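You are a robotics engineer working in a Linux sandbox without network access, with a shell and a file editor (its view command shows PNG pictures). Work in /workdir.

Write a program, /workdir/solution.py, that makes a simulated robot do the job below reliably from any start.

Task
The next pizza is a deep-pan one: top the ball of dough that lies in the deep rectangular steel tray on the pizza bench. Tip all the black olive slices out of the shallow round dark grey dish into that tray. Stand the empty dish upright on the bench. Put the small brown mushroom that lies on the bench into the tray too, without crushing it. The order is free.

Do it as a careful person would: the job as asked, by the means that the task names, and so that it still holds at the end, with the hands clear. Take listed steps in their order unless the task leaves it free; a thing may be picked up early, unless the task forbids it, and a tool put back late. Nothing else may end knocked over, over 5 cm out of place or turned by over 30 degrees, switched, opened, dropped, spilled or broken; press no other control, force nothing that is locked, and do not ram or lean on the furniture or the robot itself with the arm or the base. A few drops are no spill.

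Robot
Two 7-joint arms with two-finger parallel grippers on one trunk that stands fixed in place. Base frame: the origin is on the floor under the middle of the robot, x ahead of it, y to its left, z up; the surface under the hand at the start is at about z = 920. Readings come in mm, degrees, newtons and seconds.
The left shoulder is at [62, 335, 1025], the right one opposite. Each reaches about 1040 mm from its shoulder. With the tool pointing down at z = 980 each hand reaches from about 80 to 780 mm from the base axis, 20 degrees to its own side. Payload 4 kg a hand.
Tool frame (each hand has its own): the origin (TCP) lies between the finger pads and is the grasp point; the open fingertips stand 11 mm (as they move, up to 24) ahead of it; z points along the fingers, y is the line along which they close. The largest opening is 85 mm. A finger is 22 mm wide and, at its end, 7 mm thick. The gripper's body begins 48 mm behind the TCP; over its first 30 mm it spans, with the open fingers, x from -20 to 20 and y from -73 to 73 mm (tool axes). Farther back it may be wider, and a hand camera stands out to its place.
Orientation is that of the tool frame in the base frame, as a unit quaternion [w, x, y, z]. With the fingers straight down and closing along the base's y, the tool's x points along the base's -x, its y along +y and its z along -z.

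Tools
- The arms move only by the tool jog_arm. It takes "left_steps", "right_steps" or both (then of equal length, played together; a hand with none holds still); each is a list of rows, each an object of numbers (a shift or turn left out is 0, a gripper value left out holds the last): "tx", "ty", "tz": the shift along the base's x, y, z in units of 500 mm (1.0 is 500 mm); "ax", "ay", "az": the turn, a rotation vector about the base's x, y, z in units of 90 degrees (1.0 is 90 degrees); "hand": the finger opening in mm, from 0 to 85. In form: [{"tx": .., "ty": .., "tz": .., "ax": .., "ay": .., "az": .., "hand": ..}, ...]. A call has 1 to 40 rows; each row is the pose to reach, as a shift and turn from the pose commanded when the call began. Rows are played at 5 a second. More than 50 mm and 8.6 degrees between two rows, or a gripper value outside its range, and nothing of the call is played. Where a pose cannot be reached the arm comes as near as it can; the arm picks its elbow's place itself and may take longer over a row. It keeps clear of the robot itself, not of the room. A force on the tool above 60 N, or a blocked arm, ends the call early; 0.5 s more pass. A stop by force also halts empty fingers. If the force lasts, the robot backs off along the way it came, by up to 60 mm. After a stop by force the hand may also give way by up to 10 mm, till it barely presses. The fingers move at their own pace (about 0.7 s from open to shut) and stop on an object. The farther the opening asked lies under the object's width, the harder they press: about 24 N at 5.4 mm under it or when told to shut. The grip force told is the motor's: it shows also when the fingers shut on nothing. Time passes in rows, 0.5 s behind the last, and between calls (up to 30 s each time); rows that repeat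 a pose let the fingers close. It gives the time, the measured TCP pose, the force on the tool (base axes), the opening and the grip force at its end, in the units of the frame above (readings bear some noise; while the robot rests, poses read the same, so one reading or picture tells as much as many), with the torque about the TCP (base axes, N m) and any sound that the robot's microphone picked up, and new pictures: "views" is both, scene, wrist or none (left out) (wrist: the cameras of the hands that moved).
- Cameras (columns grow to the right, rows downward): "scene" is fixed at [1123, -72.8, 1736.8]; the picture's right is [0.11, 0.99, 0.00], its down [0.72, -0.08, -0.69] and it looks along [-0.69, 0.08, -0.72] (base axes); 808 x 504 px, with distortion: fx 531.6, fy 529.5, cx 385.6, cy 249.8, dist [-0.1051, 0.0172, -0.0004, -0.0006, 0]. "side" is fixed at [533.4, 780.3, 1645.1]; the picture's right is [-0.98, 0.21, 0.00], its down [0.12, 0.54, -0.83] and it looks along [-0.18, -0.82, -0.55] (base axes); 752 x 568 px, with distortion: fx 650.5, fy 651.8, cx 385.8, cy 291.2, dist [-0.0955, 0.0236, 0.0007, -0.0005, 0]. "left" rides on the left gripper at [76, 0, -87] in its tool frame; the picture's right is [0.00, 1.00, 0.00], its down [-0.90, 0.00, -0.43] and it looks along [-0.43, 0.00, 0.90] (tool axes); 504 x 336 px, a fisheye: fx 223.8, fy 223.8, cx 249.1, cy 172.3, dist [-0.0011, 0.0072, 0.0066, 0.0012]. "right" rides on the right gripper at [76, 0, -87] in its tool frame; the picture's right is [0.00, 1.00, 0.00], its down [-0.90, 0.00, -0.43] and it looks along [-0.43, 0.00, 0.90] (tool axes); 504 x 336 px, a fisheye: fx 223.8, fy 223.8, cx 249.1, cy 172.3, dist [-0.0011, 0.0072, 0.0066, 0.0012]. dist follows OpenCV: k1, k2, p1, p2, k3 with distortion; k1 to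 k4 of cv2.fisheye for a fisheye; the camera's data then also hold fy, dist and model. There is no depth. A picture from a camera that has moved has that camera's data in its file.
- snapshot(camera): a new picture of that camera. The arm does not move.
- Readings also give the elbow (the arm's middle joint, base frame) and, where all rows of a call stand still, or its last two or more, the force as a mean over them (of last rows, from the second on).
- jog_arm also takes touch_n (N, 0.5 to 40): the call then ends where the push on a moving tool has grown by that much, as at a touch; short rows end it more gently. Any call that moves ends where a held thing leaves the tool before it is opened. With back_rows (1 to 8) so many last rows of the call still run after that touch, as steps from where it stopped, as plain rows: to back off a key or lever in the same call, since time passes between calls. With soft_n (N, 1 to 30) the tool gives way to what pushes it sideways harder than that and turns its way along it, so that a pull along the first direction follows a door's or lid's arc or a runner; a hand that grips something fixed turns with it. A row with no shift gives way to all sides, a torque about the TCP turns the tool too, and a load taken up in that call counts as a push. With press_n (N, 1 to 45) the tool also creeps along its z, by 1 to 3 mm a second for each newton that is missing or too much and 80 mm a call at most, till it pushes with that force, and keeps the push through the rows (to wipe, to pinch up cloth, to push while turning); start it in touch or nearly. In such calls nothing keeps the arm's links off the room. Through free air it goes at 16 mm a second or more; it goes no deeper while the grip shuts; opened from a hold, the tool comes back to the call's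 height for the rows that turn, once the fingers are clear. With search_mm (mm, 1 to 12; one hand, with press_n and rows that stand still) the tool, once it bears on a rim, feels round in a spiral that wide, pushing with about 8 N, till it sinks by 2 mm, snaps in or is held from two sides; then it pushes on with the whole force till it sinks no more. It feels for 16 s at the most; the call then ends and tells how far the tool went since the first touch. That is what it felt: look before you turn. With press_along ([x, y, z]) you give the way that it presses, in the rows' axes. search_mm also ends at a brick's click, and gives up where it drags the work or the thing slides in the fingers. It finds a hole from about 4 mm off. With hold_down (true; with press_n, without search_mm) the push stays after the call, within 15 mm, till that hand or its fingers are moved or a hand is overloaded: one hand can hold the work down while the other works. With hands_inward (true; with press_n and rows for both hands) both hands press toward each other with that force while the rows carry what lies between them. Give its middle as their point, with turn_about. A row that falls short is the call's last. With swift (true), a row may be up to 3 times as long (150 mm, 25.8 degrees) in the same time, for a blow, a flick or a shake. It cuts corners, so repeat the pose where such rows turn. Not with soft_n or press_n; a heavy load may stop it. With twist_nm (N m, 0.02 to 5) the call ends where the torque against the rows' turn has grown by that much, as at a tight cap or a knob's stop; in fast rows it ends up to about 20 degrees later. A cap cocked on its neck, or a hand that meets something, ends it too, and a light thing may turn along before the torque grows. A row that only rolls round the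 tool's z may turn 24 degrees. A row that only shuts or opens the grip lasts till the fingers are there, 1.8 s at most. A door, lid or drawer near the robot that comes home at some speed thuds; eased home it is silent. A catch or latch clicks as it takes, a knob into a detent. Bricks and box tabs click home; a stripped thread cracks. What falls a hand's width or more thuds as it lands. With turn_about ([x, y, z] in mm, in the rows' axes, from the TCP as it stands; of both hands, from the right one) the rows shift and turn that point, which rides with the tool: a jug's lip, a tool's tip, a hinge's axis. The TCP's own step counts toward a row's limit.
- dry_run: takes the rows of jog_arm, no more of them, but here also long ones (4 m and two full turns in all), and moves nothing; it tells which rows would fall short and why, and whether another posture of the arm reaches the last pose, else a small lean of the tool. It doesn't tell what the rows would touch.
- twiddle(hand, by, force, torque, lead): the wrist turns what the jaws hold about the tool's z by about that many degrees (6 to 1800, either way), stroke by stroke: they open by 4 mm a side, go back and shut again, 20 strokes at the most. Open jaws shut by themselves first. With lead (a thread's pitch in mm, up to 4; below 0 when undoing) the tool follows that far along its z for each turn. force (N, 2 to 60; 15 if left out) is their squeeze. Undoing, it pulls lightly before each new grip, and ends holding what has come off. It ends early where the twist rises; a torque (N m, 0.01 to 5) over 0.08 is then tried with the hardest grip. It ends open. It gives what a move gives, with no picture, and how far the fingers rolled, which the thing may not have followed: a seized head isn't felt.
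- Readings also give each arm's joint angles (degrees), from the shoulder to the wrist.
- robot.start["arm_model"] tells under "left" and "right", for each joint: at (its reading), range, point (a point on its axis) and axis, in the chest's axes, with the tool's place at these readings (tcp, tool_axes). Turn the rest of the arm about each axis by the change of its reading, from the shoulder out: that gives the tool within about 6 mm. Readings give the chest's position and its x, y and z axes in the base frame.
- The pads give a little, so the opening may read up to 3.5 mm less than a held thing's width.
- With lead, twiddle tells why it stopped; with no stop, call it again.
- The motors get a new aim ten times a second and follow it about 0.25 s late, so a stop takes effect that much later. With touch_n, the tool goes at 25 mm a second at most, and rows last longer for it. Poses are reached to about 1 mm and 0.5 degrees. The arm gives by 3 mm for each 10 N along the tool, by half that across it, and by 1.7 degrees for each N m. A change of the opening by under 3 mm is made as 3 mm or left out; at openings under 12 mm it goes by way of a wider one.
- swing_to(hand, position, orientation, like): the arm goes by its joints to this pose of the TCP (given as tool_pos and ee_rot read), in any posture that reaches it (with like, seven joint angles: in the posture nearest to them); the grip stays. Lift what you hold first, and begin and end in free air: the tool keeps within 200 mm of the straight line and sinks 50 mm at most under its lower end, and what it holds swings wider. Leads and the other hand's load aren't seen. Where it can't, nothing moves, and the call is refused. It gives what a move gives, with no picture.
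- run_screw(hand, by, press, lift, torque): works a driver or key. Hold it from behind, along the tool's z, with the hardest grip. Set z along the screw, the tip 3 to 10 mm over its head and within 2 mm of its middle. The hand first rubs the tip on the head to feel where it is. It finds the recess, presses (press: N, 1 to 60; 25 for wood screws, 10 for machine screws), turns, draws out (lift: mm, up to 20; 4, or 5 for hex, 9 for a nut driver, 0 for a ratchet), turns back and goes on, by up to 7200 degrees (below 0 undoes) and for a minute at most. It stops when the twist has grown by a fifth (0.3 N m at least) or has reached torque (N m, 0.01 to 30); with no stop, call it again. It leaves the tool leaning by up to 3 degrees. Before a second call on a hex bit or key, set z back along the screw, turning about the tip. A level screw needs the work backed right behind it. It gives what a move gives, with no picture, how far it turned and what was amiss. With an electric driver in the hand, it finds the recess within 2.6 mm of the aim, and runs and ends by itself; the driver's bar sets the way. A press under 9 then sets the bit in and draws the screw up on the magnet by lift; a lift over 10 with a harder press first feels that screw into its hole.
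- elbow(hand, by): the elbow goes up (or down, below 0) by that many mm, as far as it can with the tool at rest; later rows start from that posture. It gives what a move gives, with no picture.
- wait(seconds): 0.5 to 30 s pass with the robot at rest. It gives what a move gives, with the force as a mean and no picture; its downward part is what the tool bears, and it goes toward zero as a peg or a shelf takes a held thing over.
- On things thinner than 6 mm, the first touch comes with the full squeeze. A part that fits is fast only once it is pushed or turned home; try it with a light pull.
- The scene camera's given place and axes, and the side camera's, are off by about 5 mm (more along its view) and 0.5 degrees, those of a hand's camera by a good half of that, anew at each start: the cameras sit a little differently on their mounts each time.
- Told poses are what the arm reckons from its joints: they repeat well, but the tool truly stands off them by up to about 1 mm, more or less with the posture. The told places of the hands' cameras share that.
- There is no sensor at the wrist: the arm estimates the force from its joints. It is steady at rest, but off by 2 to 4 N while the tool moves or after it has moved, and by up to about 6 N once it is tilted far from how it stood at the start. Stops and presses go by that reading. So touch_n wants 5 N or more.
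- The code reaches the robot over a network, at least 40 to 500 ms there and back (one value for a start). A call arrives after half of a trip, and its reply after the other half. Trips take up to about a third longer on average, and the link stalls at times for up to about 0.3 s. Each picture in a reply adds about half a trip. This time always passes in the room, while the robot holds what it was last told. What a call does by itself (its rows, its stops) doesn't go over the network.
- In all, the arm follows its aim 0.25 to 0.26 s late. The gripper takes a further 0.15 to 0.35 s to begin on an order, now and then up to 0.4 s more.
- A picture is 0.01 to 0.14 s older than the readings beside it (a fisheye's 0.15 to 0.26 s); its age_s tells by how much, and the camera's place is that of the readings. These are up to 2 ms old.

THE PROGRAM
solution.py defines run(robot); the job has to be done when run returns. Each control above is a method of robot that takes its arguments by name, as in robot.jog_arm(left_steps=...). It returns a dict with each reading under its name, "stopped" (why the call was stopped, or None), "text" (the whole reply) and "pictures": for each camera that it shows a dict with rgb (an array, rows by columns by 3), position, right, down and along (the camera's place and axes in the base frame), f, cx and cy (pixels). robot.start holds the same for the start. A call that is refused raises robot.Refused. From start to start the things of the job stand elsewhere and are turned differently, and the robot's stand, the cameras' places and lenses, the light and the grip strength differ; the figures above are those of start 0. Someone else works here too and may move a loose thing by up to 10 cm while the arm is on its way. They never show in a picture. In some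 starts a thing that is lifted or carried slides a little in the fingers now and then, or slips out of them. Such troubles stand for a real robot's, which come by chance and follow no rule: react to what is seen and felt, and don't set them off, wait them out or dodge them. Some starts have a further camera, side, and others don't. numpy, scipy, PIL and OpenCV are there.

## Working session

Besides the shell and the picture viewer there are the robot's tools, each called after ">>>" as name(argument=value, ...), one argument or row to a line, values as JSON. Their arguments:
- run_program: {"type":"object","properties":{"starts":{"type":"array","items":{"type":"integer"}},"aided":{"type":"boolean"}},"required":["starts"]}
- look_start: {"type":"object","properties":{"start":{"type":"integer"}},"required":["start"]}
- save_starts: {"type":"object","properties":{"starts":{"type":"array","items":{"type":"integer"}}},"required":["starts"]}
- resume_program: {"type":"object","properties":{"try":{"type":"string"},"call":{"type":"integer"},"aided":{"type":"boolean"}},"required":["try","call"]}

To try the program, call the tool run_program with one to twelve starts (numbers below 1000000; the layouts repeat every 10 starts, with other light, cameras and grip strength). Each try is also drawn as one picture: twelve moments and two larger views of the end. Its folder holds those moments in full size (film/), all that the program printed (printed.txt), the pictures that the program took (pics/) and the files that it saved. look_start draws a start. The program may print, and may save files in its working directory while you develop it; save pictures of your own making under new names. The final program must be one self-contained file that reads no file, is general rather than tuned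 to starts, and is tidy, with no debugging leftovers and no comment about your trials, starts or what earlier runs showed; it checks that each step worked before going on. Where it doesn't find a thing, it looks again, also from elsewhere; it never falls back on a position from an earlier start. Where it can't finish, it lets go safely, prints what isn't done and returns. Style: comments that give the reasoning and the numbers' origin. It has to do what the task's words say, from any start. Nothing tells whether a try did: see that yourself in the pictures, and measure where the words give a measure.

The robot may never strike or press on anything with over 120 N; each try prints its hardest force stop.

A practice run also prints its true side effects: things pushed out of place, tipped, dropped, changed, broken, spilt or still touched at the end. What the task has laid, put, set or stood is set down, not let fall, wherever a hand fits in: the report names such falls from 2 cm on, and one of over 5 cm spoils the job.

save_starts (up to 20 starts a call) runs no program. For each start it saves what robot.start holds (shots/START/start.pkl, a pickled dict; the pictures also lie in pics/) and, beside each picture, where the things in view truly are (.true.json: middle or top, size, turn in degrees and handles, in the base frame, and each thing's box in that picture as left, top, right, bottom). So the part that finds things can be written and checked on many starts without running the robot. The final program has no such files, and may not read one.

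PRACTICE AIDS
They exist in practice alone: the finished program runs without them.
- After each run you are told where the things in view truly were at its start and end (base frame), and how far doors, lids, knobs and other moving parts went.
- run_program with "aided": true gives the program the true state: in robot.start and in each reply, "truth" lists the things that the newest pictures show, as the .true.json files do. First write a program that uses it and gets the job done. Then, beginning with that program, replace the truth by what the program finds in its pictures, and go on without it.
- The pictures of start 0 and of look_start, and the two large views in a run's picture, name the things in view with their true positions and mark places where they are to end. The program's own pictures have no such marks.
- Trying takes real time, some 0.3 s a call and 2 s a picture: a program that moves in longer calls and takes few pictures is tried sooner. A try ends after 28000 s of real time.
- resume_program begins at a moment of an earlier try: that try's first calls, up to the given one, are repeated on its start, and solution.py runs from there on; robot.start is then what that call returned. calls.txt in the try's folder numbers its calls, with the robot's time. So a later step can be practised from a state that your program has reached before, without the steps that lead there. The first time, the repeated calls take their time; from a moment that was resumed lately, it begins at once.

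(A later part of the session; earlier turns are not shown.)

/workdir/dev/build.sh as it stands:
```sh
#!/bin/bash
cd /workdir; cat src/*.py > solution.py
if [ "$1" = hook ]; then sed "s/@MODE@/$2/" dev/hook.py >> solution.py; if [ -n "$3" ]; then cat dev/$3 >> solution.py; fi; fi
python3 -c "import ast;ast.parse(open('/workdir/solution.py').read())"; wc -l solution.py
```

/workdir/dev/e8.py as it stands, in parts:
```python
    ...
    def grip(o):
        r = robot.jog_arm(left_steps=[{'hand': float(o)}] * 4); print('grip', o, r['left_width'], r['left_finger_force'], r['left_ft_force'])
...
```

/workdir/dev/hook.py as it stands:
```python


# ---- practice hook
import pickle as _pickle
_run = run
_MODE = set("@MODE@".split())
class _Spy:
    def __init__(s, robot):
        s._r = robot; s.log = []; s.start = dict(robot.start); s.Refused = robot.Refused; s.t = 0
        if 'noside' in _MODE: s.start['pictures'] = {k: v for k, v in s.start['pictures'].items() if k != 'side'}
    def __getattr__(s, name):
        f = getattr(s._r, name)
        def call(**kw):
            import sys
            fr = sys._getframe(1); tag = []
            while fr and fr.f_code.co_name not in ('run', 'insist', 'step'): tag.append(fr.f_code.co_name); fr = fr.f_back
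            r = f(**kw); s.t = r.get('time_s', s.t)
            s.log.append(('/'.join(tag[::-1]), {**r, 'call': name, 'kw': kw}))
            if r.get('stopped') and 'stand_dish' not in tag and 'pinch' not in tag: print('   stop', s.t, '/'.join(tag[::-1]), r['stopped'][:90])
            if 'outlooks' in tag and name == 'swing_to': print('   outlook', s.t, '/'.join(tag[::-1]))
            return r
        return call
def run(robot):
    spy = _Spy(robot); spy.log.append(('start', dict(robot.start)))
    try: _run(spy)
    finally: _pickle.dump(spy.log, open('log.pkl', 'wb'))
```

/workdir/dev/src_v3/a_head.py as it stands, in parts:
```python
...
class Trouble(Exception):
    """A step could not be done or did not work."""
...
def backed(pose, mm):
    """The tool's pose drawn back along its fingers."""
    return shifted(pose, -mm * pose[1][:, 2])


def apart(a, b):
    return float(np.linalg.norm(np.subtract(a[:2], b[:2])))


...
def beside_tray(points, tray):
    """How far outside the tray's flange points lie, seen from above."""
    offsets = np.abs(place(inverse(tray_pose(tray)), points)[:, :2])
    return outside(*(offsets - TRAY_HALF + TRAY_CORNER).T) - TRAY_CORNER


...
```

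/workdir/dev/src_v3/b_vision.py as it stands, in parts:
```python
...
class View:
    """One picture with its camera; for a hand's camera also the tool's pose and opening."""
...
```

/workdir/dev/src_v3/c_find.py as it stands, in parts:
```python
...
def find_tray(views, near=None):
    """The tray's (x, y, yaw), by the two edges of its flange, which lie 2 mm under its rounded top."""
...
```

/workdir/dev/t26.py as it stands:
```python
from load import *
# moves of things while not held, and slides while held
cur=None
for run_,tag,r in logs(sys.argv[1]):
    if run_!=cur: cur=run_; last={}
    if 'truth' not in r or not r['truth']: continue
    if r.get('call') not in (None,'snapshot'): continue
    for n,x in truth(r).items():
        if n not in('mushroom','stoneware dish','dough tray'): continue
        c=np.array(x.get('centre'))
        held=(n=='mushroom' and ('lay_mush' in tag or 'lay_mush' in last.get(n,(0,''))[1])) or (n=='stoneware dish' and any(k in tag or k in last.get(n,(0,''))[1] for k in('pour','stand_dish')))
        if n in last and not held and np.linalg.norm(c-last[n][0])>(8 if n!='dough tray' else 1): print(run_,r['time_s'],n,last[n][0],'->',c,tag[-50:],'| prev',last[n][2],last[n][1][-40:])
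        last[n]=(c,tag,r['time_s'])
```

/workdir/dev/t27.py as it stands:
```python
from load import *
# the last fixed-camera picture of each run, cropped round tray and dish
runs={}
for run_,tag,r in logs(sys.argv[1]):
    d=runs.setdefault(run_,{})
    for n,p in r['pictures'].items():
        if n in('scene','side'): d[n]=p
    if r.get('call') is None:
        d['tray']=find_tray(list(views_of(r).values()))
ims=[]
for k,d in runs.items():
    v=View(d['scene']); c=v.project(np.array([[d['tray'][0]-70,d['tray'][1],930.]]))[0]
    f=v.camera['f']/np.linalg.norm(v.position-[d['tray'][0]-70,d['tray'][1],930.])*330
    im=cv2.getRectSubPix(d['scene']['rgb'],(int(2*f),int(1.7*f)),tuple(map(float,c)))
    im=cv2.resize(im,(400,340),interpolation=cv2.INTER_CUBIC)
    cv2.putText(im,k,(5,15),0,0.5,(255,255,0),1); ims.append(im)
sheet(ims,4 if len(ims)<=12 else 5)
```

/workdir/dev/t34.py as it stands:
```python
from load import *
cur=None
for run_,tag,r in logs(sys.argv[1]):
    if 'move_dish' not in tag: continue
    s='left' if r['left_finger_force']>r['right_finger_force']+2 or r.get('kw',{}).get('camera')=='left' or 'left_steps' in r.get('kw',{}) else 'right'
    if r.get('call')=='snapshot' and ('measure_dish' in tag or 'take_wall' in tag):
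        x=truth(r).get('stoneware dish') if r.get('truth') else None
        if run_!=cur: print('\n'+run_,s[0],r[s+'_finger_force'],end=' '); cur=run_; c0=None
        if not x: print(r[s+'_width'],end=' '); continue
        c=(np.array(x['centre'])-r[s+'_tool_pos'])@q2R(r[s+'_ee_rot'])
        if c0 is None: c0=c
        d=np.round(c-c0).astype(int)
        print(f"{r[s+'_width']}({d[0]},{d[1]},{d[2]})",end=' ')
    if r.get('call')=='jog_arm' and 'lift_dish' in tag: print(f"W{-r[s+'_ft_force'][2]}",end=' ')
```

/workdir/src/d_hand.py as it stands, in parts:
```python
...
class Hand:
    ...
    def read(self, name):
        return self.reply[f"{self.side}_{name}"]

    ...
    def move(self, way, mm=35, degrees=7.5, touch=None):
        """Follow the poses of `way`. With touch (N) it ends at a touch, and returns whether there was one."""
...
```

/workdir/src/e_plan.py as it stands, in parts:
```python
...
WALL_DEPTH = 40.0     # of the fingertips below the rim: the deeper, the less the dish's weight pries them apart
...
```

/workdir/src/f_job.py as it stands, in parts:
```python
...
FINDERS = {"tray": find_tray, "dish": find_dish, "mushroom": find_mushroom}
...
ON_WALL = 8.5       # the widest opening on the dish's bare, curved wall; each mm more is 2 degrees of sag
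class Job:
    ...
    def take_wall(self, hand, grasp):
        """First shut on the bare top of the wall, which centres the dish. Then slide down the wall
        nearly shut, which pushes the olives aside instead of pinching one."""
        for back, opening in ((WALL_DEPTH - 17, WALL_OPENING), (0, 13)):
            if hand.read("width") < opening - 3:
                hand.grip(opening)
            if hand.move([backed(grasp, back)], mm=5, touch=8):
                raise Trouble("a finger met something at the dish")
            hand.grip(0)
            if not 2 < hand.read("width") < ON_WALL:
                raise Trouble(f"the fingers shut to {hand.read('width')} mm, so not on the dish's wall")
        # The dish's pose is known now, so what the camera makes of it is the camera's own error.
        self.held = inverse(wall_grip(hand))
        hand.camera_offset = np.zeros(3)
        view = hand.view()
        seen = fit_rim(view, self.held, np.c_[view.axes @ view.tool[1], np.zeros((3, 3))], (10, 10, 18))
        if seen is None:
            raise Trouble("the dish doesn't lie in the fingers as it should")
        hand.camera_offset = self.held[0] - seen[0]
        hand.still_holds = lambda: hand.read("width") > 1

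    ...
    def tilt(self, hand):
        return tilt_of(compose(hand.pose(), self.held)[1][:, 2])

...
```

View /workdir/v/a.png

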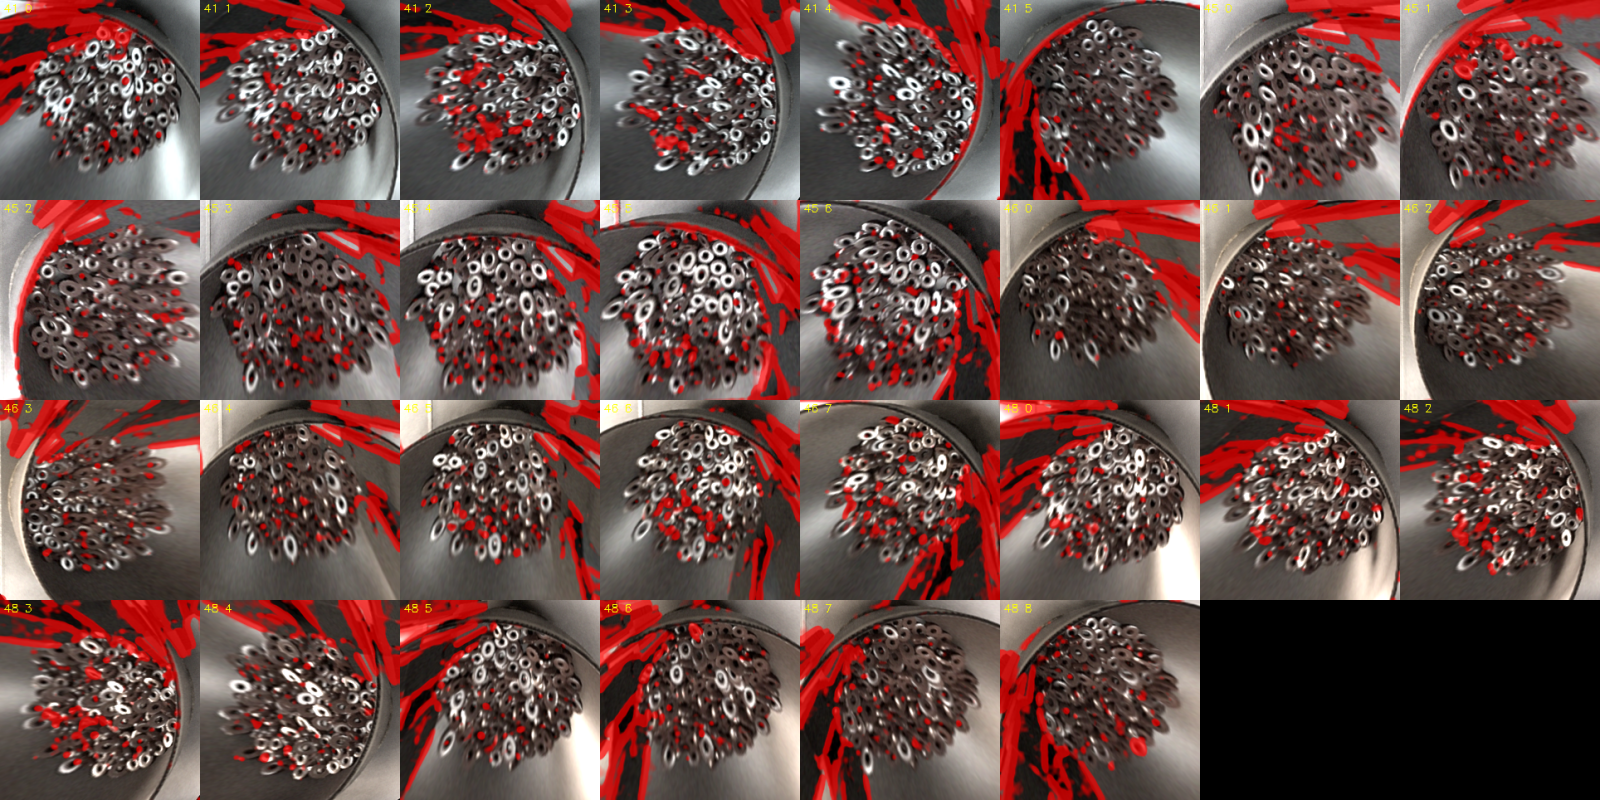

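```bash
cd /workdir; cp -r src dev/src_v4; python3 - <<'E'
p='src/f_job.py'; s=open(p).read()
old=s[s.index("        for back, opening in ((WALL_DEPTH - 17"):s.index("        # The dish's pose is known now")]
new='''
        def shut_at(pose):
            if hand.move([pose], mm=5, touch=8):
                raise Trouble("a finger met something at the dish")
            hand.grip(0)
            if not 2 < hand.read("width") < ON_WALL:
                raise Trouble(f"the fingers shut to {hand.read('width')} mm, so not on the dish's wall")

        shut_at(backed(grasp, WALL_DEPTH - 17))
        hand.grip(9)  # 2 mm of play on each side of the wall, less than a slice is thick
        shut_at(grasp)
'''
s=s.replace(old,new); open(p,'w').write(s)
E
sed -n '/def take_wall/,/def measure_dish/p' src/f_job.py; dev/build.sh hook
```

```text
    def take_wall(self, hand, grasp):
        """First shut on the bare top of the wall, which centres the dish. Then slide down the wall
        nearly shut, which pushes the olives aside instead of pinching one."""

        def shut_at(pose):
            if hand.move([pose], mm=5, touch=8):
                raise Trouble("a finger met something at the dish")
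            hand.grip(0)
            if not 2 < hand.read("width") < ON_WALL:
                raise Trouble(f"the fingers shut to {hand.read('width')} mm, so not on the dish's wall")

        shut_at(backed(grasp, WALL_DEPTH - 17))
        hand.grip(9)  # 2 mm of play on each side of the wall, less than a slice is thick
        shut_at(grasp)
        # The dish's pose is known now, so what the camera makes of it is the camera's own error.
        self.held = inverse(wall_grip(hand))
        hand.camera_offset = np.zeros(3)
        view = hand.view()
        seen = fit_rim(view, self.held, np.c_[view.axes @ view.tool[1], np.zeros((3, 3))], (10, 10, 18))
        if seen is None:
            raise Trouble("the dish doesn't lie in the fingers as it should")
        hand.camera_offset = self.held[0] - seen[0]
        hand.still_holds = lambda: hand.read("width") > 1

    def measure_dish(self, hand):
1076 solution.py
```

>>> run_program(
  starts=[45,50,51,52,53,54,55,56,57,58,59],
  aided=true,
)

```text
start 45: the program ran to its end; ended at 160 s after 130 calls; force stops 0; side effects: none; picture: runs/042_start45/film.png
truly, at the start (base frame, mm): stoneware dish middle [400.0, -63.0, 943.0], turned 90.0 degrees; dough tray middle [660.0, 20.0, 970.0], turned 90.0 degrees; pizza bench top [677.0, -310.0, 920.0], turned 90.0 degrees; mushroom middle [481.0, 229.0, 942.0], turned 111.0 degrees
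truly, at the end (base frame, mm): stoneware dish middle [404.0, -64.0, 943.0], turned 90.0 degrees; dough tray middle [660.0, 20.0, 970.0], turned 90.0 degrees; pizza bench top [677.0, -310.0, 920.0], turned 90.0 degrees; mushroom middle [613.0, 75.0, 946.0], turned 179.0 degrees; sauce ladle middle [365.0, 510.0, 950.0], turned 98.0 degrees; serving spoon middle [455.0, 500.0, 931.0], turned 93.0 degrees; kitchen scale tare button middle [549.0, 470.0, 939.0], slid to -0.0 (shut 0.0, open 2.0); baking paper middle [565.0, -353.0, 924.0], its own corners [[732.0, -515.0, 971.0], [733.0, -197.0, 970.0], [388.0, -178.0, 920.0], [388.0, -526.0, 921.0]], 100% lying open; pizza middle [568.0, -348.0, 923.0]; pepper strip middle [591.0, -465.0, 929.0]; kitchen scale middle [635.0, 525.0, 929.0], turned -90.0 degrees
truly, parts that move: kitchen scale tare button slides from 0 (shut) to 2 (open) mm: -0 at the start, -0 to -0 on the way, -0 at the end; top bench unit drawer slides from 0 (shut) to 475 (open) mm: 0 at the start, 0 to 0 on the way, 0 at the end
Done: finding the tray with the dough
Done: putting the mushroom into the tray
Done: emptying the dish into the tray and standing it back
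Done: taking the left hand away
Done: taking the right hand away

start 50: the program ran to its end; ended at 183 s after 125 calls; force stops 0; side effects: none; picture: runs/042_start50/film.png
truly, at the start (base frame, mm): stoneware dish middle [376.0, -92.0, 943.0], turned 98.0 degrees; dough tray middle [660.0, -30.0, 970.0], turned 90.0 degrees; pizza bench top [677.0, -360.0, 920.0], turned 90.0 degrees; mushroom middle [316.0, 215.0, 942.0], turned -165.0 degrees
truly, at the end (base frame, mm): stoneware dish middle [383.0, -96.0, 943.0], turned 91.0 degrees; dough tray middle [660.0, -30.0, 970.0], turned 90.0 degrees; pizza bench top [677.0, -360.0, 920.0], turned 90.0 degrees; mushroom middle [605.0, 37.0, 946.0], turned -68.0 degrees; sauce ladle middle [365.0, 460.0, 950.0], turned 98.0 degrees; serving spoon middle [455.0, 450.0, 931.0], turned 93.0 degrees; kitchen scale tare button middle [549.0, 420.0, 939.0], slid to -0.0 (shut 0.0, open 2.0); baking paper middle [565.0, -403.0, 924.0], its own corners [[732.0, -565.0, 971.0], [733.0, -246.0, 970.0], [388.0, -228.0, 920.0], [388.0, -576.0, 921.0]], 100% lying open; pizza middle [568.0, -398.0, 923.0]; pepper strip middle [591.0, -514.0, 929.0]; kitchen scale middle [635.0, 475.0, 929.0], turned -90.0 degrees
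truly, parts that move: kitchen scale tare button slides from 0 (shut) to 2 (open) mm: -0 at the start, -0 to -0 on the way, -0 at the end; top bench unit drawer slides from 0 (shut) to 475 (open) mm: 0 at the start, 0 to 0 on the way, 0 at the end
Done: finding the tray with the dough
Done: putting the mushroom into the tray
Done: emptying the dish into the tray and standing it back
Done: taking the left hand away
Done: taking the right hand away

start 51: the program ran to its end; ended at 192 s after 125 calls; force stops 0; side effects: none; picture: runs/042_start51/film.png
truly, at the start (base frame, mm): stoneware dish middle [350.0, -113.0, 943.0], turned 90.0 degrees; dough tray middle [610.0, -30.0, 970.0], turned 90.0 degrees; pizza bench top [627.0, -360.0, 920.0], turned 90.0 degrees; mushroom middle [337.0, 120.0, 942.0], turned 158.0 degrees
truly, at the end (base frame, mm): stoneware dish middle [348.0, -111.0, 943.0], turned 90.0 degrees; dough tray middle [610.0, -30.0, 970.0], turned 90.0 degrees; pizza bench top [627.0, -360.0, 920.0], turned 90.0 degrees; mushroom middle [562.0, 28.0, 946.0], turned -95.0 degrees; sauce ladle middle [315.0, 460.0, 950.0], turned 98.0 degrees; serving spoon middle [405.0, 450.0, 931.0], turned 93.0 degrees; kitchen scale tare button middle [499.0, 420.0, 939.0], slid to -0.0 (shut 0.0, open 2.0); baking paper middle [515.0, -403.0, 924.0], its own corners [[682.0, -565.0, 971.0], [683.0, -247.0, 970.0], [338.0, -228.0, 920.0], [338.0, -576.0, 921.0]], 100% lying open; pizza middle [518.0, -398.0, 923.0]; pepper strip middle [541.0, -515.0, 929.0]; kitchen scale middle [585.0, 475.0, 929.0], turned -90.0 degrees
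truly, parts that move: kitchen scale tare button slides from 0 (shut) to 2 (open) mm: -0 at the start, -0 to -0 on the way, -0 at the end; top bench unit drawer slides from 0 (shut) to 475 (open) mm: 0 at the start, 0 to 0 on the way, 0 at the end
Done: finding the tray with the dough
Done: putting the mushroom into the tray
Done: emptying the dish into the tray and standing it back
Done: taking the left hand away
Done: taking the right hand away

start 52: the program ran to its end; ended at 186 s after 121 calls; force stops 0; side effects: none; picture: runs/042_start52/film.png
truly, at the start (base frame, mm): stoneware dish middle [450.0, -63.0, 943.0], turned 90.0 degrees; dough tray middle [710.0, 20.0, 970.0], turned 90.0 degrees; pizza bench top [727.0, -310.0, 920.0], turned 90.0 degrees; mushroom middle [639.0, 264.0, 942.0], turned -174.0 degrees
truly, at the end (base frame, mm): stoneware dish middle [449.0, -64.0, 943.0], turned 89.0 degrees; dough tray middle [710.0, 20.0, 970.0], turned 90.0 degrees; pizza bench top [727.0, -310.0, 920.0], turned 90.0 degrees; mushroom middle [645.0, 69.0, 946.0], turned 129.0 degrees; sauce ladle middle [415.0, 510.0, 950.0], turned 98.0 degrees; serving spoon middle [505.0, 500.0, 931.0], turned 93.0 degrees; kitchen scale tare button middle [599.0, 470.0, 939.0], slid to -0.0 (shut 0.0, open 2.0); baking paper middle [615.0, -353.0, 924.0], its own corners [[782.0, -515.0, 971.0], [783.0, -197.0, 970.0], [438.0, -178.0, 920.0], [438.0, -526.0, 921.0]], 100% lying open; pizza middle [618.0, -348.0, 923.0]; pepper strip middle [641.0, -465.0, 929.0]
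truly, parts that move: kitchen scale tare button slides from 0 (shut) to 2 (open) mm: -0 at the start, -0 to -0 on the way, -0 at the end; top bench unit drawer slides from 0 (shut) to 475 (open) mm: 0 at the start, 0 to 0 on the way, 0 at the end
Done: finding the tray with the dough
Done: putting the mushroom into the tray
Done: emptying the dish into the tray and standing it back
Done: taking the left hand away
Done: taking the right hand away

start 53: the program ran to its end; ended at 154 s after 122 calls; force stops 0; side effects: none; picture: runs/042_start53/film.png
truly, at the start (base frame, mm): stoneware dish middle [400.0, -63.0, 943.0], turned 90.0 degrees; dough tray middle [660.0, 20.0, 970.0], turned 90.0 degrees; pizza bench top [677.0, -310.0, 920.0], turned 90.0 degrees; mushroom middle [479.0, 99.0, 942.0], turned -42.0 degrees
truly, at the end (base frame, mm): stoneware dish middle [396.0, -59.0, 943.0], turned 88.0 degrees; dough tray middle [660.0, 20.0, 970.0], turned 90.0 degrees; pizza bench top [677.0, -310.0, 920.0], turned 90.0 degrees; mushroom middle [627.0, 70.0, 944.0], turned 80.0 degrees; sauce ladle middle [365.0, 510.0, 950.0], turned 98.0 degrees; serving spoon middle [455.0, 500.0, 931.0], turned 93.0 degrees; kitchen scale tare button middle [549.0, 470.0, 939.0], slid to -0.0 (shut 0.0, open 2.0); baking paper middle [565.0, -353.0, 924.0], its own corners [[732.0, -515.0, 971.0], [733.0, -196.0, 970.0], [388.0, -178.0, 920.0], [388.0, -526.0, 921.0]], 100% lying open; pizza middle [568.0, -348.0, 923.0]; pepper strip middle [591.0, -464.0, 929.0]; kitchen scale middle [635.0, 525.0, 929.0], turned -90.0 degrees
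truly, parts that move: kitchen scale tare button slides from 0 (shut) to 2 (open) mm: -0 at the start, -0 to -0 on the way, -0 at the end; top bench unit drawer slides from 0 (shut) to 475 (open) mm: 0 at the start, 0 to 0 on the way, 0 at the end
Done: finding the tray with the dough
Done: putting the mushroom into the tray
Done: emptying the dish into the tray and standing it back
Done: taking the left hand away
Done: taking the right hand away

start 54: the program ran to its end; ended at 196 s after 123 calls; force stops 0; side effects: none; picture: runs/042_start54/film.png
truly, at the start (base frame, mm): stoneware dish middle [395.0, -13.0, 943.0], turned -2.0 degrees; dough tray middle [660.0, 20.0, 970.0], turned 90.0 degrees; pizza bench top [677.0, -310.0, 920.0], turned 90.0 degrees; mushroom middle [587.0, 264.0, 942.0], turned 2.0 degrees; baking paper middle [565.0, -353.0, 924.0], its own corners [[732.0, -515.0, 971.0], [733.0, -197.0, 970.0], [388.0, -178.0, 920.0], [388.0, -526.0, 921.0]], 100% lying open; pizza middle [568.0, -348.0, 923.0]; pepper strip middle [591.0, -465.0, 929.0]; top bench unit drawer middle [528.0, -290.0, 744.0], slid to 0.0 (shut 0.0, open 475.0)
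truly, at the end (base frame, mm): stoneware dish middle [394.0, -13.0, 943.0], turned -5.0 degrees; dough tray middle [660.0, 20.0, 970.0], turned 90.0 degrees; pizza bench top [677.0, -310.0, 920.0], turned 90.0 degrees; mushroom middle [615.0, 75.0, 946.0], turned -76.0 degrees; sauce ladle middle [365.0, 510.0, 950.0], turned 98.0 degrees; serving spoon middle [455.0, 500.0, 931.0], turned 93.0 degrees; kitchen scale tare button middle [549.0, 470.0, 939.0], slid to -0.0 (shut 0.0, open 2.0); baking paper middle [565.0, -353.0, 924.0], its own corners [[732.0, -515.0, 971.0], [733.0, -197.0, 970.0], [388.0, -178.0, 920.0], [388.0, -526.0, 921.0]], 100% lying open; pizza middle [568.0, -348.0, 923.0]; pepper strip middle [591.0, -465.0, 929.0]; kitchen scale middle [635.0, 525.0, 929.0], turned -90.0 degrees
truly, parts that move: top bench unit drawer slides from 0 (shut) to 475 (open) mm: 0 at the start, 0 to 0 on the way, 0 at the end; kitchen scale tare button slides from 0 (shut) to 2 (open) mm: -0 at the start, -0 to -0 on the way, -0 at the end
Done: finding the tray with the dough
Done: putting the mushroom into the tray
Done: emptying the dish into the tray and standing it back
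Done: taking the left hand away
Done: taking the right hand away

start 55: the program ran to its end; ended at 146 s after 126 calls; force stops 0; side effects: none; picture: runs/042_start55/film.png
truly, at the start (base frame, mm): stoneware dish middle [400.0, -63.0, 943.0], turned 90.0 degrees; dough tray middle [660.0, 20.0, 970.0], turned 90.0 degrees; pizza bench top [677.0, -310.0, 920.0], turned 90.0 degrees; mushroom middle [481.0, 229.0, 942.0], turned 111.0 degrees
truly, at the end (base frame, mm): stoneware dish middle [402.0, -62.0, 943.0], turned 90.0 degrees; dough tray middle [660.0, 20.0, 970.0], turned 90.0 degrees; pizza bench top [677.0, -310.0, 920.0], turned 90.0 degrees; mushroom middle [634.0, 90.0, 946.0], turned 123.0 degrees; sauce ladle middle [365.0, 510.0, 950.0], turned 98.0 degrees; serving spoon middle [455.0, 500.0, 931.0], turned 93.0 degrees; kitchen scale tare button middle [549.0, 470.0, 939.0], slid to -0.0 (shut 0.0, open 2.0); baking paper middle [565.0, -353.0, 924.0], its own corners [[732.0, -515.0, 971.0], [733.0, -197.0, 970.0], [388.0, -178.0, 920.0], [388.0, -526.0, 921.0]], 100% lying open; pizza middle [568.0, -348.0, 923.0]; pepper strip middle [591.0, -465.0, 929.0]; kitchen scale middle [635.0, 525.0, 929.0], turned -90.0 degrees
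truly, parts that move: kitchen scale tare button slides from 0 (shut) to 2 (open) mm: -0 at the start, -0 to -0 on the way, -0 at the end; top bench unit drawer slides from 0 (shut) to 475 (open) mm: 0 at the start, 0 to 0 on the way, 0 at the end
Done: finding the tray with the dough
Done: putting the mushroom into the tray
Done: emptying the dish into the tray and standing it back
Done: taking the left hand away
Done: taking the right hand away

start 56: the program ran to its end; ended at 147 s after 119 calls; force stops 0; side effects: none; picture: runs/042_start56/film.png
truly, at the start (base frame, mm): stoneware dish middle [350.0, -63.0, 943.0], turned 90.0 degrees; dough tray middle [610.0, 20.0, 970.0], turned 90.0 degrees; pizza bench top [627.0, -310.0, 920.0], turned 90.0 degrees; mushroom middle [420.0, 89.0, 942.0], turned -61.0 degrees; pizza middle [518.0, -348.0, 923.0]; baking paper middle [515.0, -353.0, 924.0], its own corners [[682.0, -515.0, 971.0], [683.0, -197.0, 970.0], [338.0, -178.0, 920.0], [338.0, -526.0, 921.0]], 100% lying open
truly, at the end (base frame, mm): stoneware dish middle [357.0, -65.0, 943.0], turned 89.0 degrees; dough tray middle [610.0, 20.0, 970.0], turned 90.0 degrees; pizza bench top [627.0, -310.0, 920.0], turned 90.0 degrees; mushroom middle [584.0, 90.0, 946.0], turned 19.0 degrees; sauce ladle middle [315.0, 510.0, 950.0], turned 98.0 degrees; kitchen scale tare button middle [499.0, 470.0, 939.0], slid to -0.0 (shut 0.0, open 2.0); baking paper middle [515.0, -353.0, 924.0], its own corners [[682.0, -515.0, 971.0], [683.0, -197.0, 970.0], [338.0, -178.0, 920.0], [338.0, -526.0, 921.0]], 100% lying open; pizza middle [518.0, -348.0, 923.0]; serving spoon middle [405.0, 500.0, 931.0], turned 93.0 degrees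; pepper strip middle [541.0, -465.0, 929.0]; kitchen scale middle [585.0, 525.0, 929.0], turned -90.0 degrees
truly, parts that move: kitchen scale tare button slides from 0 (shut) to 2 (open) mm: -0 at the start, -0 to -0 on the way, -0 at the end; top bench unit drawer slides from 0 (shut) to 475 (open) mm: 0 at the start, 0 to 0 on the way, 0 at the end
Done: finding the tray with the dough
Done: putting the mushroom into the tray
Done: emptying the dish into the tray and standing it back
Done: taking the left hand away
Done: taking the right hand away

start 57: the program ran to its end; ended at 148 s after 119 calls; force stops 0; side effects: none; picture: runs/042_start57/film.png
truly, at the start (base frame, mm): stoneware dish middle [354.0, 25.0, 943.0], turned -173.0 degrees; dough tray middle [610.0, 20.0, 970.0], turned 90.0 degrees; pizza bench top [627.0, -310.0, 920.0], turned 90.0 degrees; mushroom middle [278.0, 220.0, 942.0], turned 56.0 degrees; pizza middle [518.0, -348.0, 923.0]; baking paper middle [515.0, -353.0, 924.0], its own corners [[682.0, -515.0, 971.0], [683.0, -197.0, 970.0], [338.0, -178.0, 920.0], [338.0, -526.0, 921.0]], 100% lying open
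truly, at the end (base frame, mm): stoneware dish middle [355.0, 29.0, 943.0], turned -170.0 degrees; dough tray middle [610.0, 20.0, 970.0], turned 90.0 degrees; pizza bench top [627.0, -310.0, 920.0], turned 90.0 degrees; mushroom middle [564.0, 84.0, 946.0], turned 157.0 degrees; sauce ladle middle [315.0, 510.0, 950.0], turned 98.0 degrees; kitchen scale tare button middle [499.0, 470.0, 939.0], slid to -0.0 (shut 0.0, open 2.0); baking paper middle [515.0, -353.0, 924.0], its own corners [[682.0, -515.0, 971.0], [683.0, -197.0, 970.0], [338.0, -178.0, 920.0], [338.0, -526.0, 921.0]], 100% lying open; pizza middle [518.0, -348.0, 923.0]; serving spoon middle [405.0, 500.0, 931.0], turned 93.0 degrees; pepper strip middle [541.0, -465.0, 929.0]; kitchen scale middle [585.0, 525.0, 929.0], turned -90.0 degrees
truly, parts that move: kitchen scale tare button slides from 0 (shut) to 2 (open) mm: -0 at the start, -0 to -0 on the way, -0 at the end; top bench unit drawer slides from 0 (shut) to 475 (open) mm: 0 at the start, 0 to 0 on the way, 0 at the end
Done: finding the tray with the dough
Done: putting the mushroom into the tray
Done: emptying the dish into the tray and standing it back
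Done: taking the left hand away
Done: taking the right hand away

start 58: the program ran to its end; ended at 169 s after 125 calls; force stops 0; side effects: none; picture: runs/042_start58/film.png
truly, at the start (base frame, mm): stoneware dish middle [400.0, -113.0, 943.0], turned 90.0 degrees; dough tray middle [660.0, -30.0, 970.0], turned 90.0 degrees; pizza bench top [677.0, -360.0, 920.0], turned 90.0 degrees; mushroom middle [434.0, 214.0, 942.0], turned -161.0 degrees
truly, at the end (base frame, mm): stoneware dish middle [402.0, -110.0, 943.0], turned 91.0 degrees; dough tray middle [660.0, -30.0, 970.0], turned 90.0 degrees; pizza bench top [677.0, -360.0, 920.0], turned 90.0 degrees; mushroom middle [615.0, 32.0, 946.0], turned -71.0 degrees; sauce ladle middle [365.0, 460.0, 950.0], turned 98.0 degrees; serving spoon middle [455.0, 450.0, 931.0], turned 93.0 degrees; kitchen scale tare button middle [549.0, 420.0, 939.0], slid to -0.0 (shut 0.0, open 2.0); baking paper middle [565.0, -403.0, 924.0], its own corners [[732.0, -565.0, 971.0], [733.0, -247.0, 970.0], [388.0, -228.0, 920.0], [388.0, -576.0, 921.0]], 100% lying open; pizza middle [568.0, -398.0, 923.0]; pepper strip middle [591.0, -515.0, 929.0]; kitchen scale middle [635.0, 475.0, 929.0], turned -90.0 degrees
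truly, parts that move: kitchen scale tare button slides from 0 (shut) to 2 (open) mm: -0 at the start, -0 to -0 on the way, -0 at the end; top bench unit drawer slides from 0 (shut) to 475 (open) mm: 0 at the start, 0 to 0 on the way, 0 at the end
Done: finding the tray with the dough
Done: putting the mushroom into the tray
Done: emptying the dish into the tray and standing it back
Done: taking the left hand away
Done: taking the right hand away

start 59: the program ran to its end; ended at 175 s after 128 calls; force stops 0; side effects: none; picture: runs/042_start59/film.png
truly, at the start (base frame, mm): stoneware dish middle [450.0, -13.0, 943.0], turned 90.0 degrees; dough tray middle [710.0, 70.0, 970.0], turned 90.0 degrees; pizza bench top [727.0, -260.0, 920.0], turned 90.0 degrees; mushroom middle [667.0, 273.0, 942.0], turned -83.0 degrees; baking paper middle [615.0, -303.0, 924.0], its own corners [[782.0, -465.0, 971.0], [783.0, -147.0, 970.0], [438.0, -128.0, 920.0], [438.0, -476.0, 921.0]], 100% lying open; pizza middle [618.0, -298.0, 923.0]; pepper strip middle [641.0, -415.0, 929.0]; top bench unit drawer middle [578.0, -240.0, 744.0], slid to 0.0 (shut 0.0, open 475.0)
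truly, at the end (base frame, mm): stoneware dish middle [454.0, -15.0, 943.0], turned 89.0 degrees; dough tray middle [710.0, 70.0, 970.0], turned 90.0 degrees; pizza bench top [727.0, -260.0, 920.0], turned 90.0 degrees; mushroom middle [683.0, 120.0, 944.0], turned -128.0 degrees; sauce ladle middle [415.0, 560.0, 950.0], turned 98.0 degrees; serving spoon middle [505.0, 550.0, 931.0], turned 93.0 degrees; kitchen scale tare button middle [599.0, 520.0, 939.0], slid to -0.0 (shut 0.0, open 2.0); baking paper middle [615.0, -303.0, 924.0], its own corners [[782.0, -465.0, 971.0], [783.0, -147.0, 970.0], [438.0, -128.0, 920.0], [438.0, -476.0, 921.0]], 100% lying open; pizza middle [618.0, -298.0, 923.0]; pepper strip middle [641.0, -415.0, 929.0]
truly, parts that move: top bench unit drawer slides from 0 (shut) to 475 (open) mm: 0 at the start, 0 to 0 on the way, 0 at the end; kitchen scale tare button slides from 0 (shut) to 2 (open) mm: -0 at the start, -0 to -0 on the way, -0 at the end
Done: finding the tray with the dough
Done: putting the mushroom into the tray
Done: emptying the dish into the tray and standing it back
Done: taking the left hand away
Done: taking the right hand away
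```

```bash
cd /workdir/dev; cat t36.py; python3 t34.py '042_*' | cut -c1-220; python3 t26.py '042_*' | tail -15; python3 t27.py '042_*'
```

```text
from load import *
# stray olives: things that got darker on the bench outside tray and dish between the first and the last picture
runs={}
for run_,tag,r in logs(sys.argv[1]):
    d=runs.setdefault(run_,{'first':{},'last':{}})
    for n,p in r['pictures'].items():
        if n in('scene','side'): d['first'].setdefault(n,p); d['last'][n]=p
    if r.get('call') is None: d['tray']=find_tray(list(views_of(r).values()))
ims=[]
for k,d in runs.items():
    if len(sys.argv)>2 and k.split('start')[1] not in sys.argv[2:]: continue
    for n in d['last']:
      for w in ('first','last'):
        p=d[w][n]; v=View(p); g=level_grid((d['tray'][0]-70,d['tray'][1]-90),(290,430),925,1.6)[::-1,::-1]
        im=cv2.remap(p['rgb'],v.project(g),None,cv2.INTER_CUBIC); cv2.putText(im,f"{k} {n} {w}",(5,15),0,0.5,(255,255,0),1); ims.append(im)
sheet(ims,4)

042_start45 l 43.0 5.6(0,0,0) W4.9 5.6(0,0,1) W5.4 5.6(1,0,2) 5.6(1,0,3) 5.6(0,0,2) 5.6(-1,-1,1) 5.6(1,0,1) 5.6(0,-1,2) 5.6(0,0,1) 5.6(-1,-1,1) 
042_start50 r 27.1 6.1(0,0,0) W7.0 6.1(-2,-2,3) W6.9 3.2(-2,5,7) 3.2(-2,4,7) 2.9(-2,4,7) 3.2(-1,5,5) 3.2(-2,4,7) 3.2(-3,4,16) 3.6(-3,2,16) 3.6(-3,2,16) 
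042_start51 r 24.8 4.8(0,0,0) W6.0 4.8(1,0,1) W6.8 4.8(1,-1,1) 4.8(0,-1,0) 4.8(0,0,1) 4.8(-3,2,0) 4.8(-3,1,2) 4.8(-4,1,1) 4.8(-2,1,1) 4.8(-3,0,2) 
042_start52 l 26.8 5.2(0,0,0) W4.7 4.9(0,1,1) W6.2 5.2(1,1,1) 4.9(0,1,1) 4.9(0,-1,0) 4.9(1,-1,-1) 5.2(0,1,1) 4.9(0,1,3) 4.9(0,0,2) 4.9(-1,0,2) 
042_start53 l 42.2 5.3(0,0,0) W4.9 5.3(0,-1,0) W7.2 4.6(-1,-2,3) 4.6(-2,-1,3) 4.6(-1,-2,4) 4.6(-1,-3,2) 3.4(-4,-4,5) 3.0(-5,-4,6) 3.0(-6,-5,6) 3.0(-7,-4,5) 
042_start54 l 37.8 6.4(0,0,0) W3.3 8.4(-2,-1,5) W6.8 5.9(0,-1,3) 5.6(-1,-2,4) 5.6(0,-3,4) 5.6(-1,-4,2) 3.9(-5,-5,5) 4.5(-4,-4,6) 3.9(-5,-6,5) 3.9(-4,-5,4) 
042_start55 l 31.3 4.8(0,0,0) W5.6 5.2(2,1,1) W4.8 5.2(1,0,1) 5.2(1,0,1) 4.8(1,0,1) 4.8(1,-1,0) 5.2(1,0,2) 5.2(1,1,1) 5.2(1,0,1) 5.2(1,0,2) 
042_start56 l 29.1 5.0(0,0,0) W5.2 5.0(0,0,1) W5.6 5.0(1,1,1) 5.0(0,0,1) 5.0(0,-1,0) 5.0(-1,-1,0) 5.3(0,1,1) 5.0(0,0,1) 5.0(0,1,1) 5.0(0,0,1) 
042_start57 l 31.2 4.8(0,0,0) W4.9 3.9(-1,-2,4) W3.9 3.1(-1,-4,6) 3.1(-2,-5,6) 3.1(-2,-4,5) 3.1(-4,-5,3) 3.1(-4,-4,6) 3.1(-4,-4,6) 3.1(-4,-4,6) 3.1(-4,-4,6) 
042_start58 r 30.1 4.8(0,0,0) W5.5 4.8(0,0,1) W5.8 4.8(0,0,1) 4.8(-1,0,1) 4.8(-1,-1,0) 4.8(-1,0,1) 5.1(-1,-1,1) 4.8(-1,-1,1) 4.8(0,0,1) 4.8(0,0,2) 
042_start59 l 42.0 4.9(0,0,0) W3.8 4.9(0,1,0) W5.5 4.9(1,0,1) 4.9(0,1,1) 4.9(0,1,1) 4.9(1,0,-1) 5.2(0,1,0) 4.9(1,0,1) 4.9(0,0,1) 4.9(0,0,0) 
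042_start50 116.2 stoneware dish [379. -97. 944.] -> [378. -98. 953.] move_dish/lift_dish/test_hold/measure_dish/view | prev 112.1 h/clear_place/search/outlooks/views/view
042_start51 120.6 stoneware dish [ 347. -113.  943.] -> [ 346. -112.  954.] move_dish/lift_dish/test_hold/measure_dish/view | prev 116.8 h/clear_place/search/outlooks/views/view
042_start52 113.3 stoneware dish [450. -63. 943.] -> [448. -62. 954.] move_dish/lift_dish/test_hold/measure_dish/view | prev 108.7 h/clear_place/search/outlooks/views/view
042_start53 94.4 stoneware dish [401. -63. 943.] -> [399. -62. 955.] move_dish/lift_dish/test_hold/measure_dish/view | prev 91.3 h/clear_place/search/outlooks/views/view
042_start54 123.1 stoneware dish [397. -14. 943.] -> [397. -11. 952.] move_dish/lift_dish/test_hold/measure_dish/view | prev 118.7 h/clear_place/search/outlooks/views/view
042_start55 92.2 stoneware dish [403. -62. 944.] -> [402. -63. 954.] move_dish/lift_dish/test_hold/measure_dish/view | prev 90.0 h/clear_place/search/outlooks/views/view
042_start56 86.9 stoneware dish [356. -63. 943.] -> [357. -63. 954.] move_dish/lift_dish/test_hold/measure_dish/view | prev 84.0 h/clear_place/search/outlooks/views/view
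042_start57 87.3 stoneware dish [357.  28. 943.] -> [360.  31. 950.] move_dish/lift_dish/test_hold/measure_dish/view | prev 84.5 h/clear_place/search/outlooks/views/view
042_start58 105.7 stoneware dish [ 401. -112.  943.] -> [ 401. -111.  954.] move_dish/lift_dish/test_hold/measure_dish/view | prev 102.7 h/clear_place/search/outlooks/views/view
042_start59 118.0 stoneware dish [453. -13. 943.] -> [451. -13. 955.] move_dish/lift_dish/test_hold/measure_dish/view | prev 115.4 h/clear_place/search/outlooks/views/view
```

View /workdir/v/a.png

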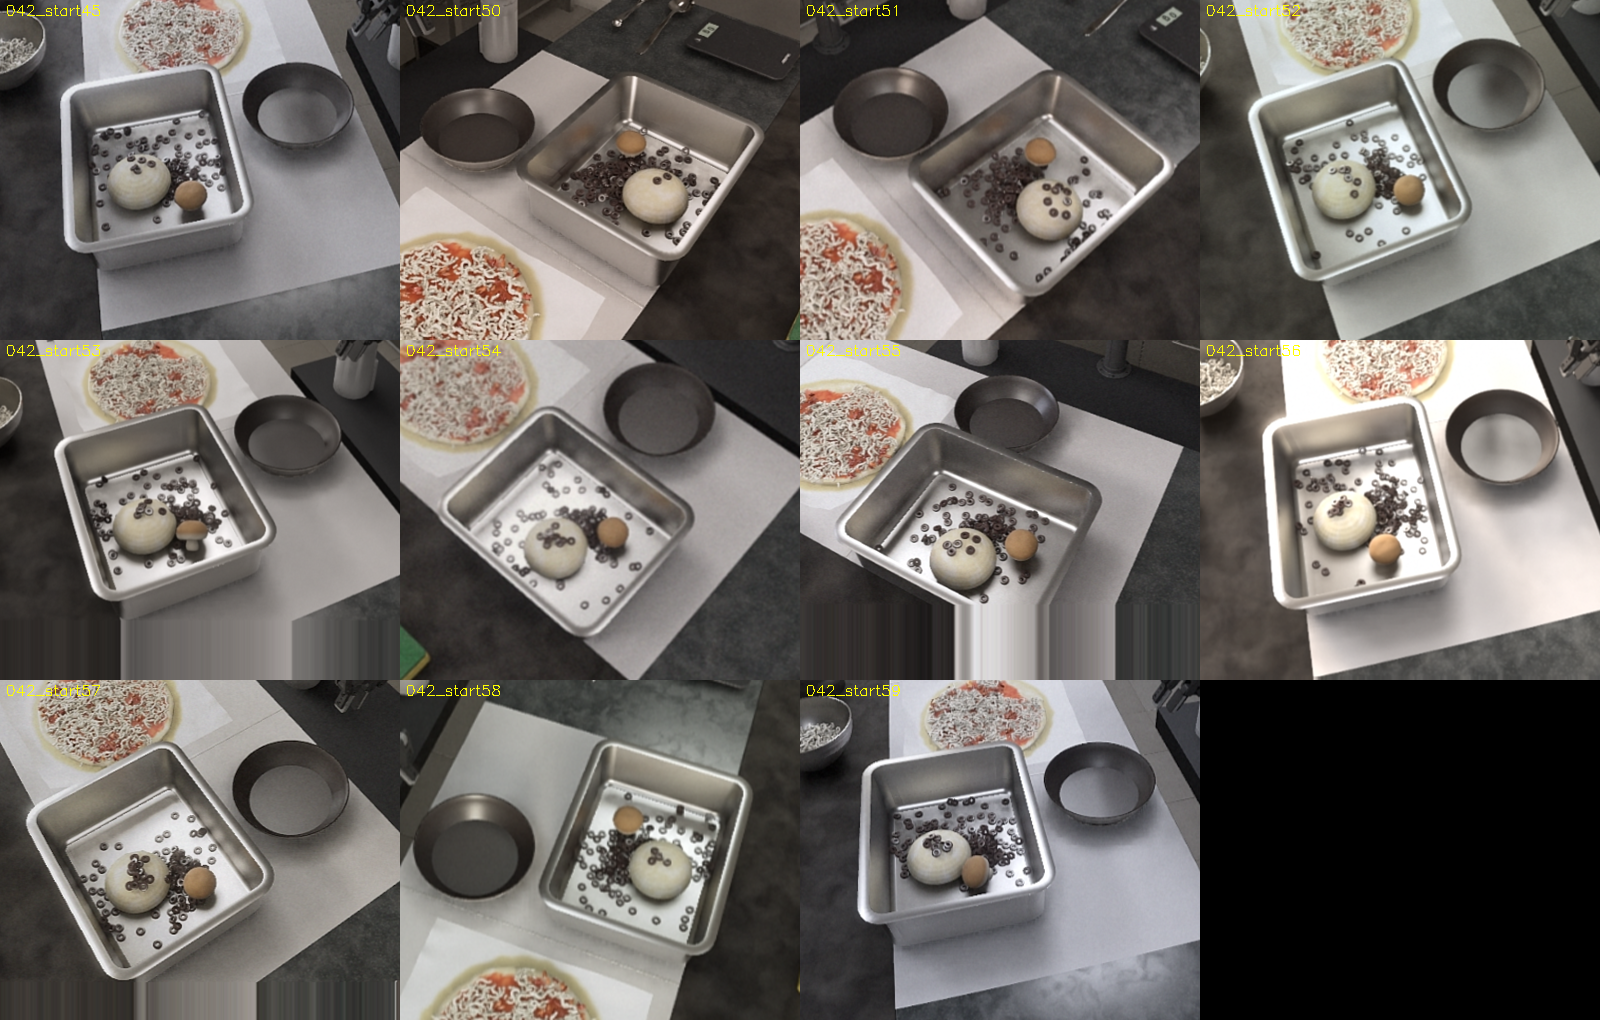

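```bash
cd /workdir; cat > dev/f1.py <<'E'

# ---- faked troubles: things are seen at a phantom place until a chosen look; the hold is once reported as sagging
import sys as _sys
_run_plain = _run
def _in(name):
    fr = _sys._getframe(1)
    while fr:
        if fr.f_code.co_name == name: return True
        fr = fr.f_back
    return False
def _run(robot):
    global find_mushroom, dish_up_close, find_tray, find_dish
    rng = np.random.default_rng(int(robot.start['pictures']['scene']['rgb'].sum()) + SEED)
    views = [View(p) for n, p in robot.start['pictures'].items() if n in ('scene', 'side')]
    tray = find_tray(views)
    ph = {'mushroom': None, 'dish': np.array([0, rng.choice([-1, 1]) * rng.uniform(20, 100)]), 'tray': np.zeros(3)}
    left = {'mushroom': int(rng.integers(0, 5)), 'dish': int(rng.integers(0, 4)), 'sag': int(rng.integers(0, 4))}
    print('FAKE', left, ph['dish'].round())
    fm, duc, fd = find_mushroom, dish_up_close, find_dish
    def wrap(name, f, counts):
        def g(views, near=None, **kw):
            if counts() and left[name] >= 0:
                left[name] -= 1
                if left[name] < 0: ph[name] = np.zeros(2); print('   MOVED', name, robot.t)
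            if ph[name] is None:
                m = f(views, near, **kw)
                if m is None: return None
                d = fd(views)
                while True:
                    a = rng.uniform(0, 6.3); ph[name] = rng.uniform(20, 100) * np.array([np.cos(a), np.sin(a)]); p = m + ph[name]
                    if beside_tray(np.r_[p, 0][None], tray)[0] > 40 and apart(p, d) > 140 and p[0] > tray[0] - 330 and p[1] < tray[1] + 300: break
                print('FAKE mushroom', ph[name].round())
            r = f(views, None if near is None else near - ph[name], **kw)
            return None if r is None else r + ph[name]
        return g
    find_mushroom = wrap('mushroom', fm, lambda: _in('look')); FINDERS['mushroom'] = find_mushroom
    dish_up_close = wrap('dish', duc, lambda: True); FINDERS['dish'] = wrap('dish', fd, lambda: False)
    th = Job.test_hold
    def test_hold(self, hand):
        left['sag'] -= 1
        if left['sag'] == -1: print('   SAG', robot.t, round(self.tilt(hand))); raise Trouble('fake sag')
        th(self, hand)
    Job.test_hold = test_hold
    _run_plain(robot)
SEED = 0
E
dev/build.sh hook "" f1.py
```

```text
1121 solution.py
```

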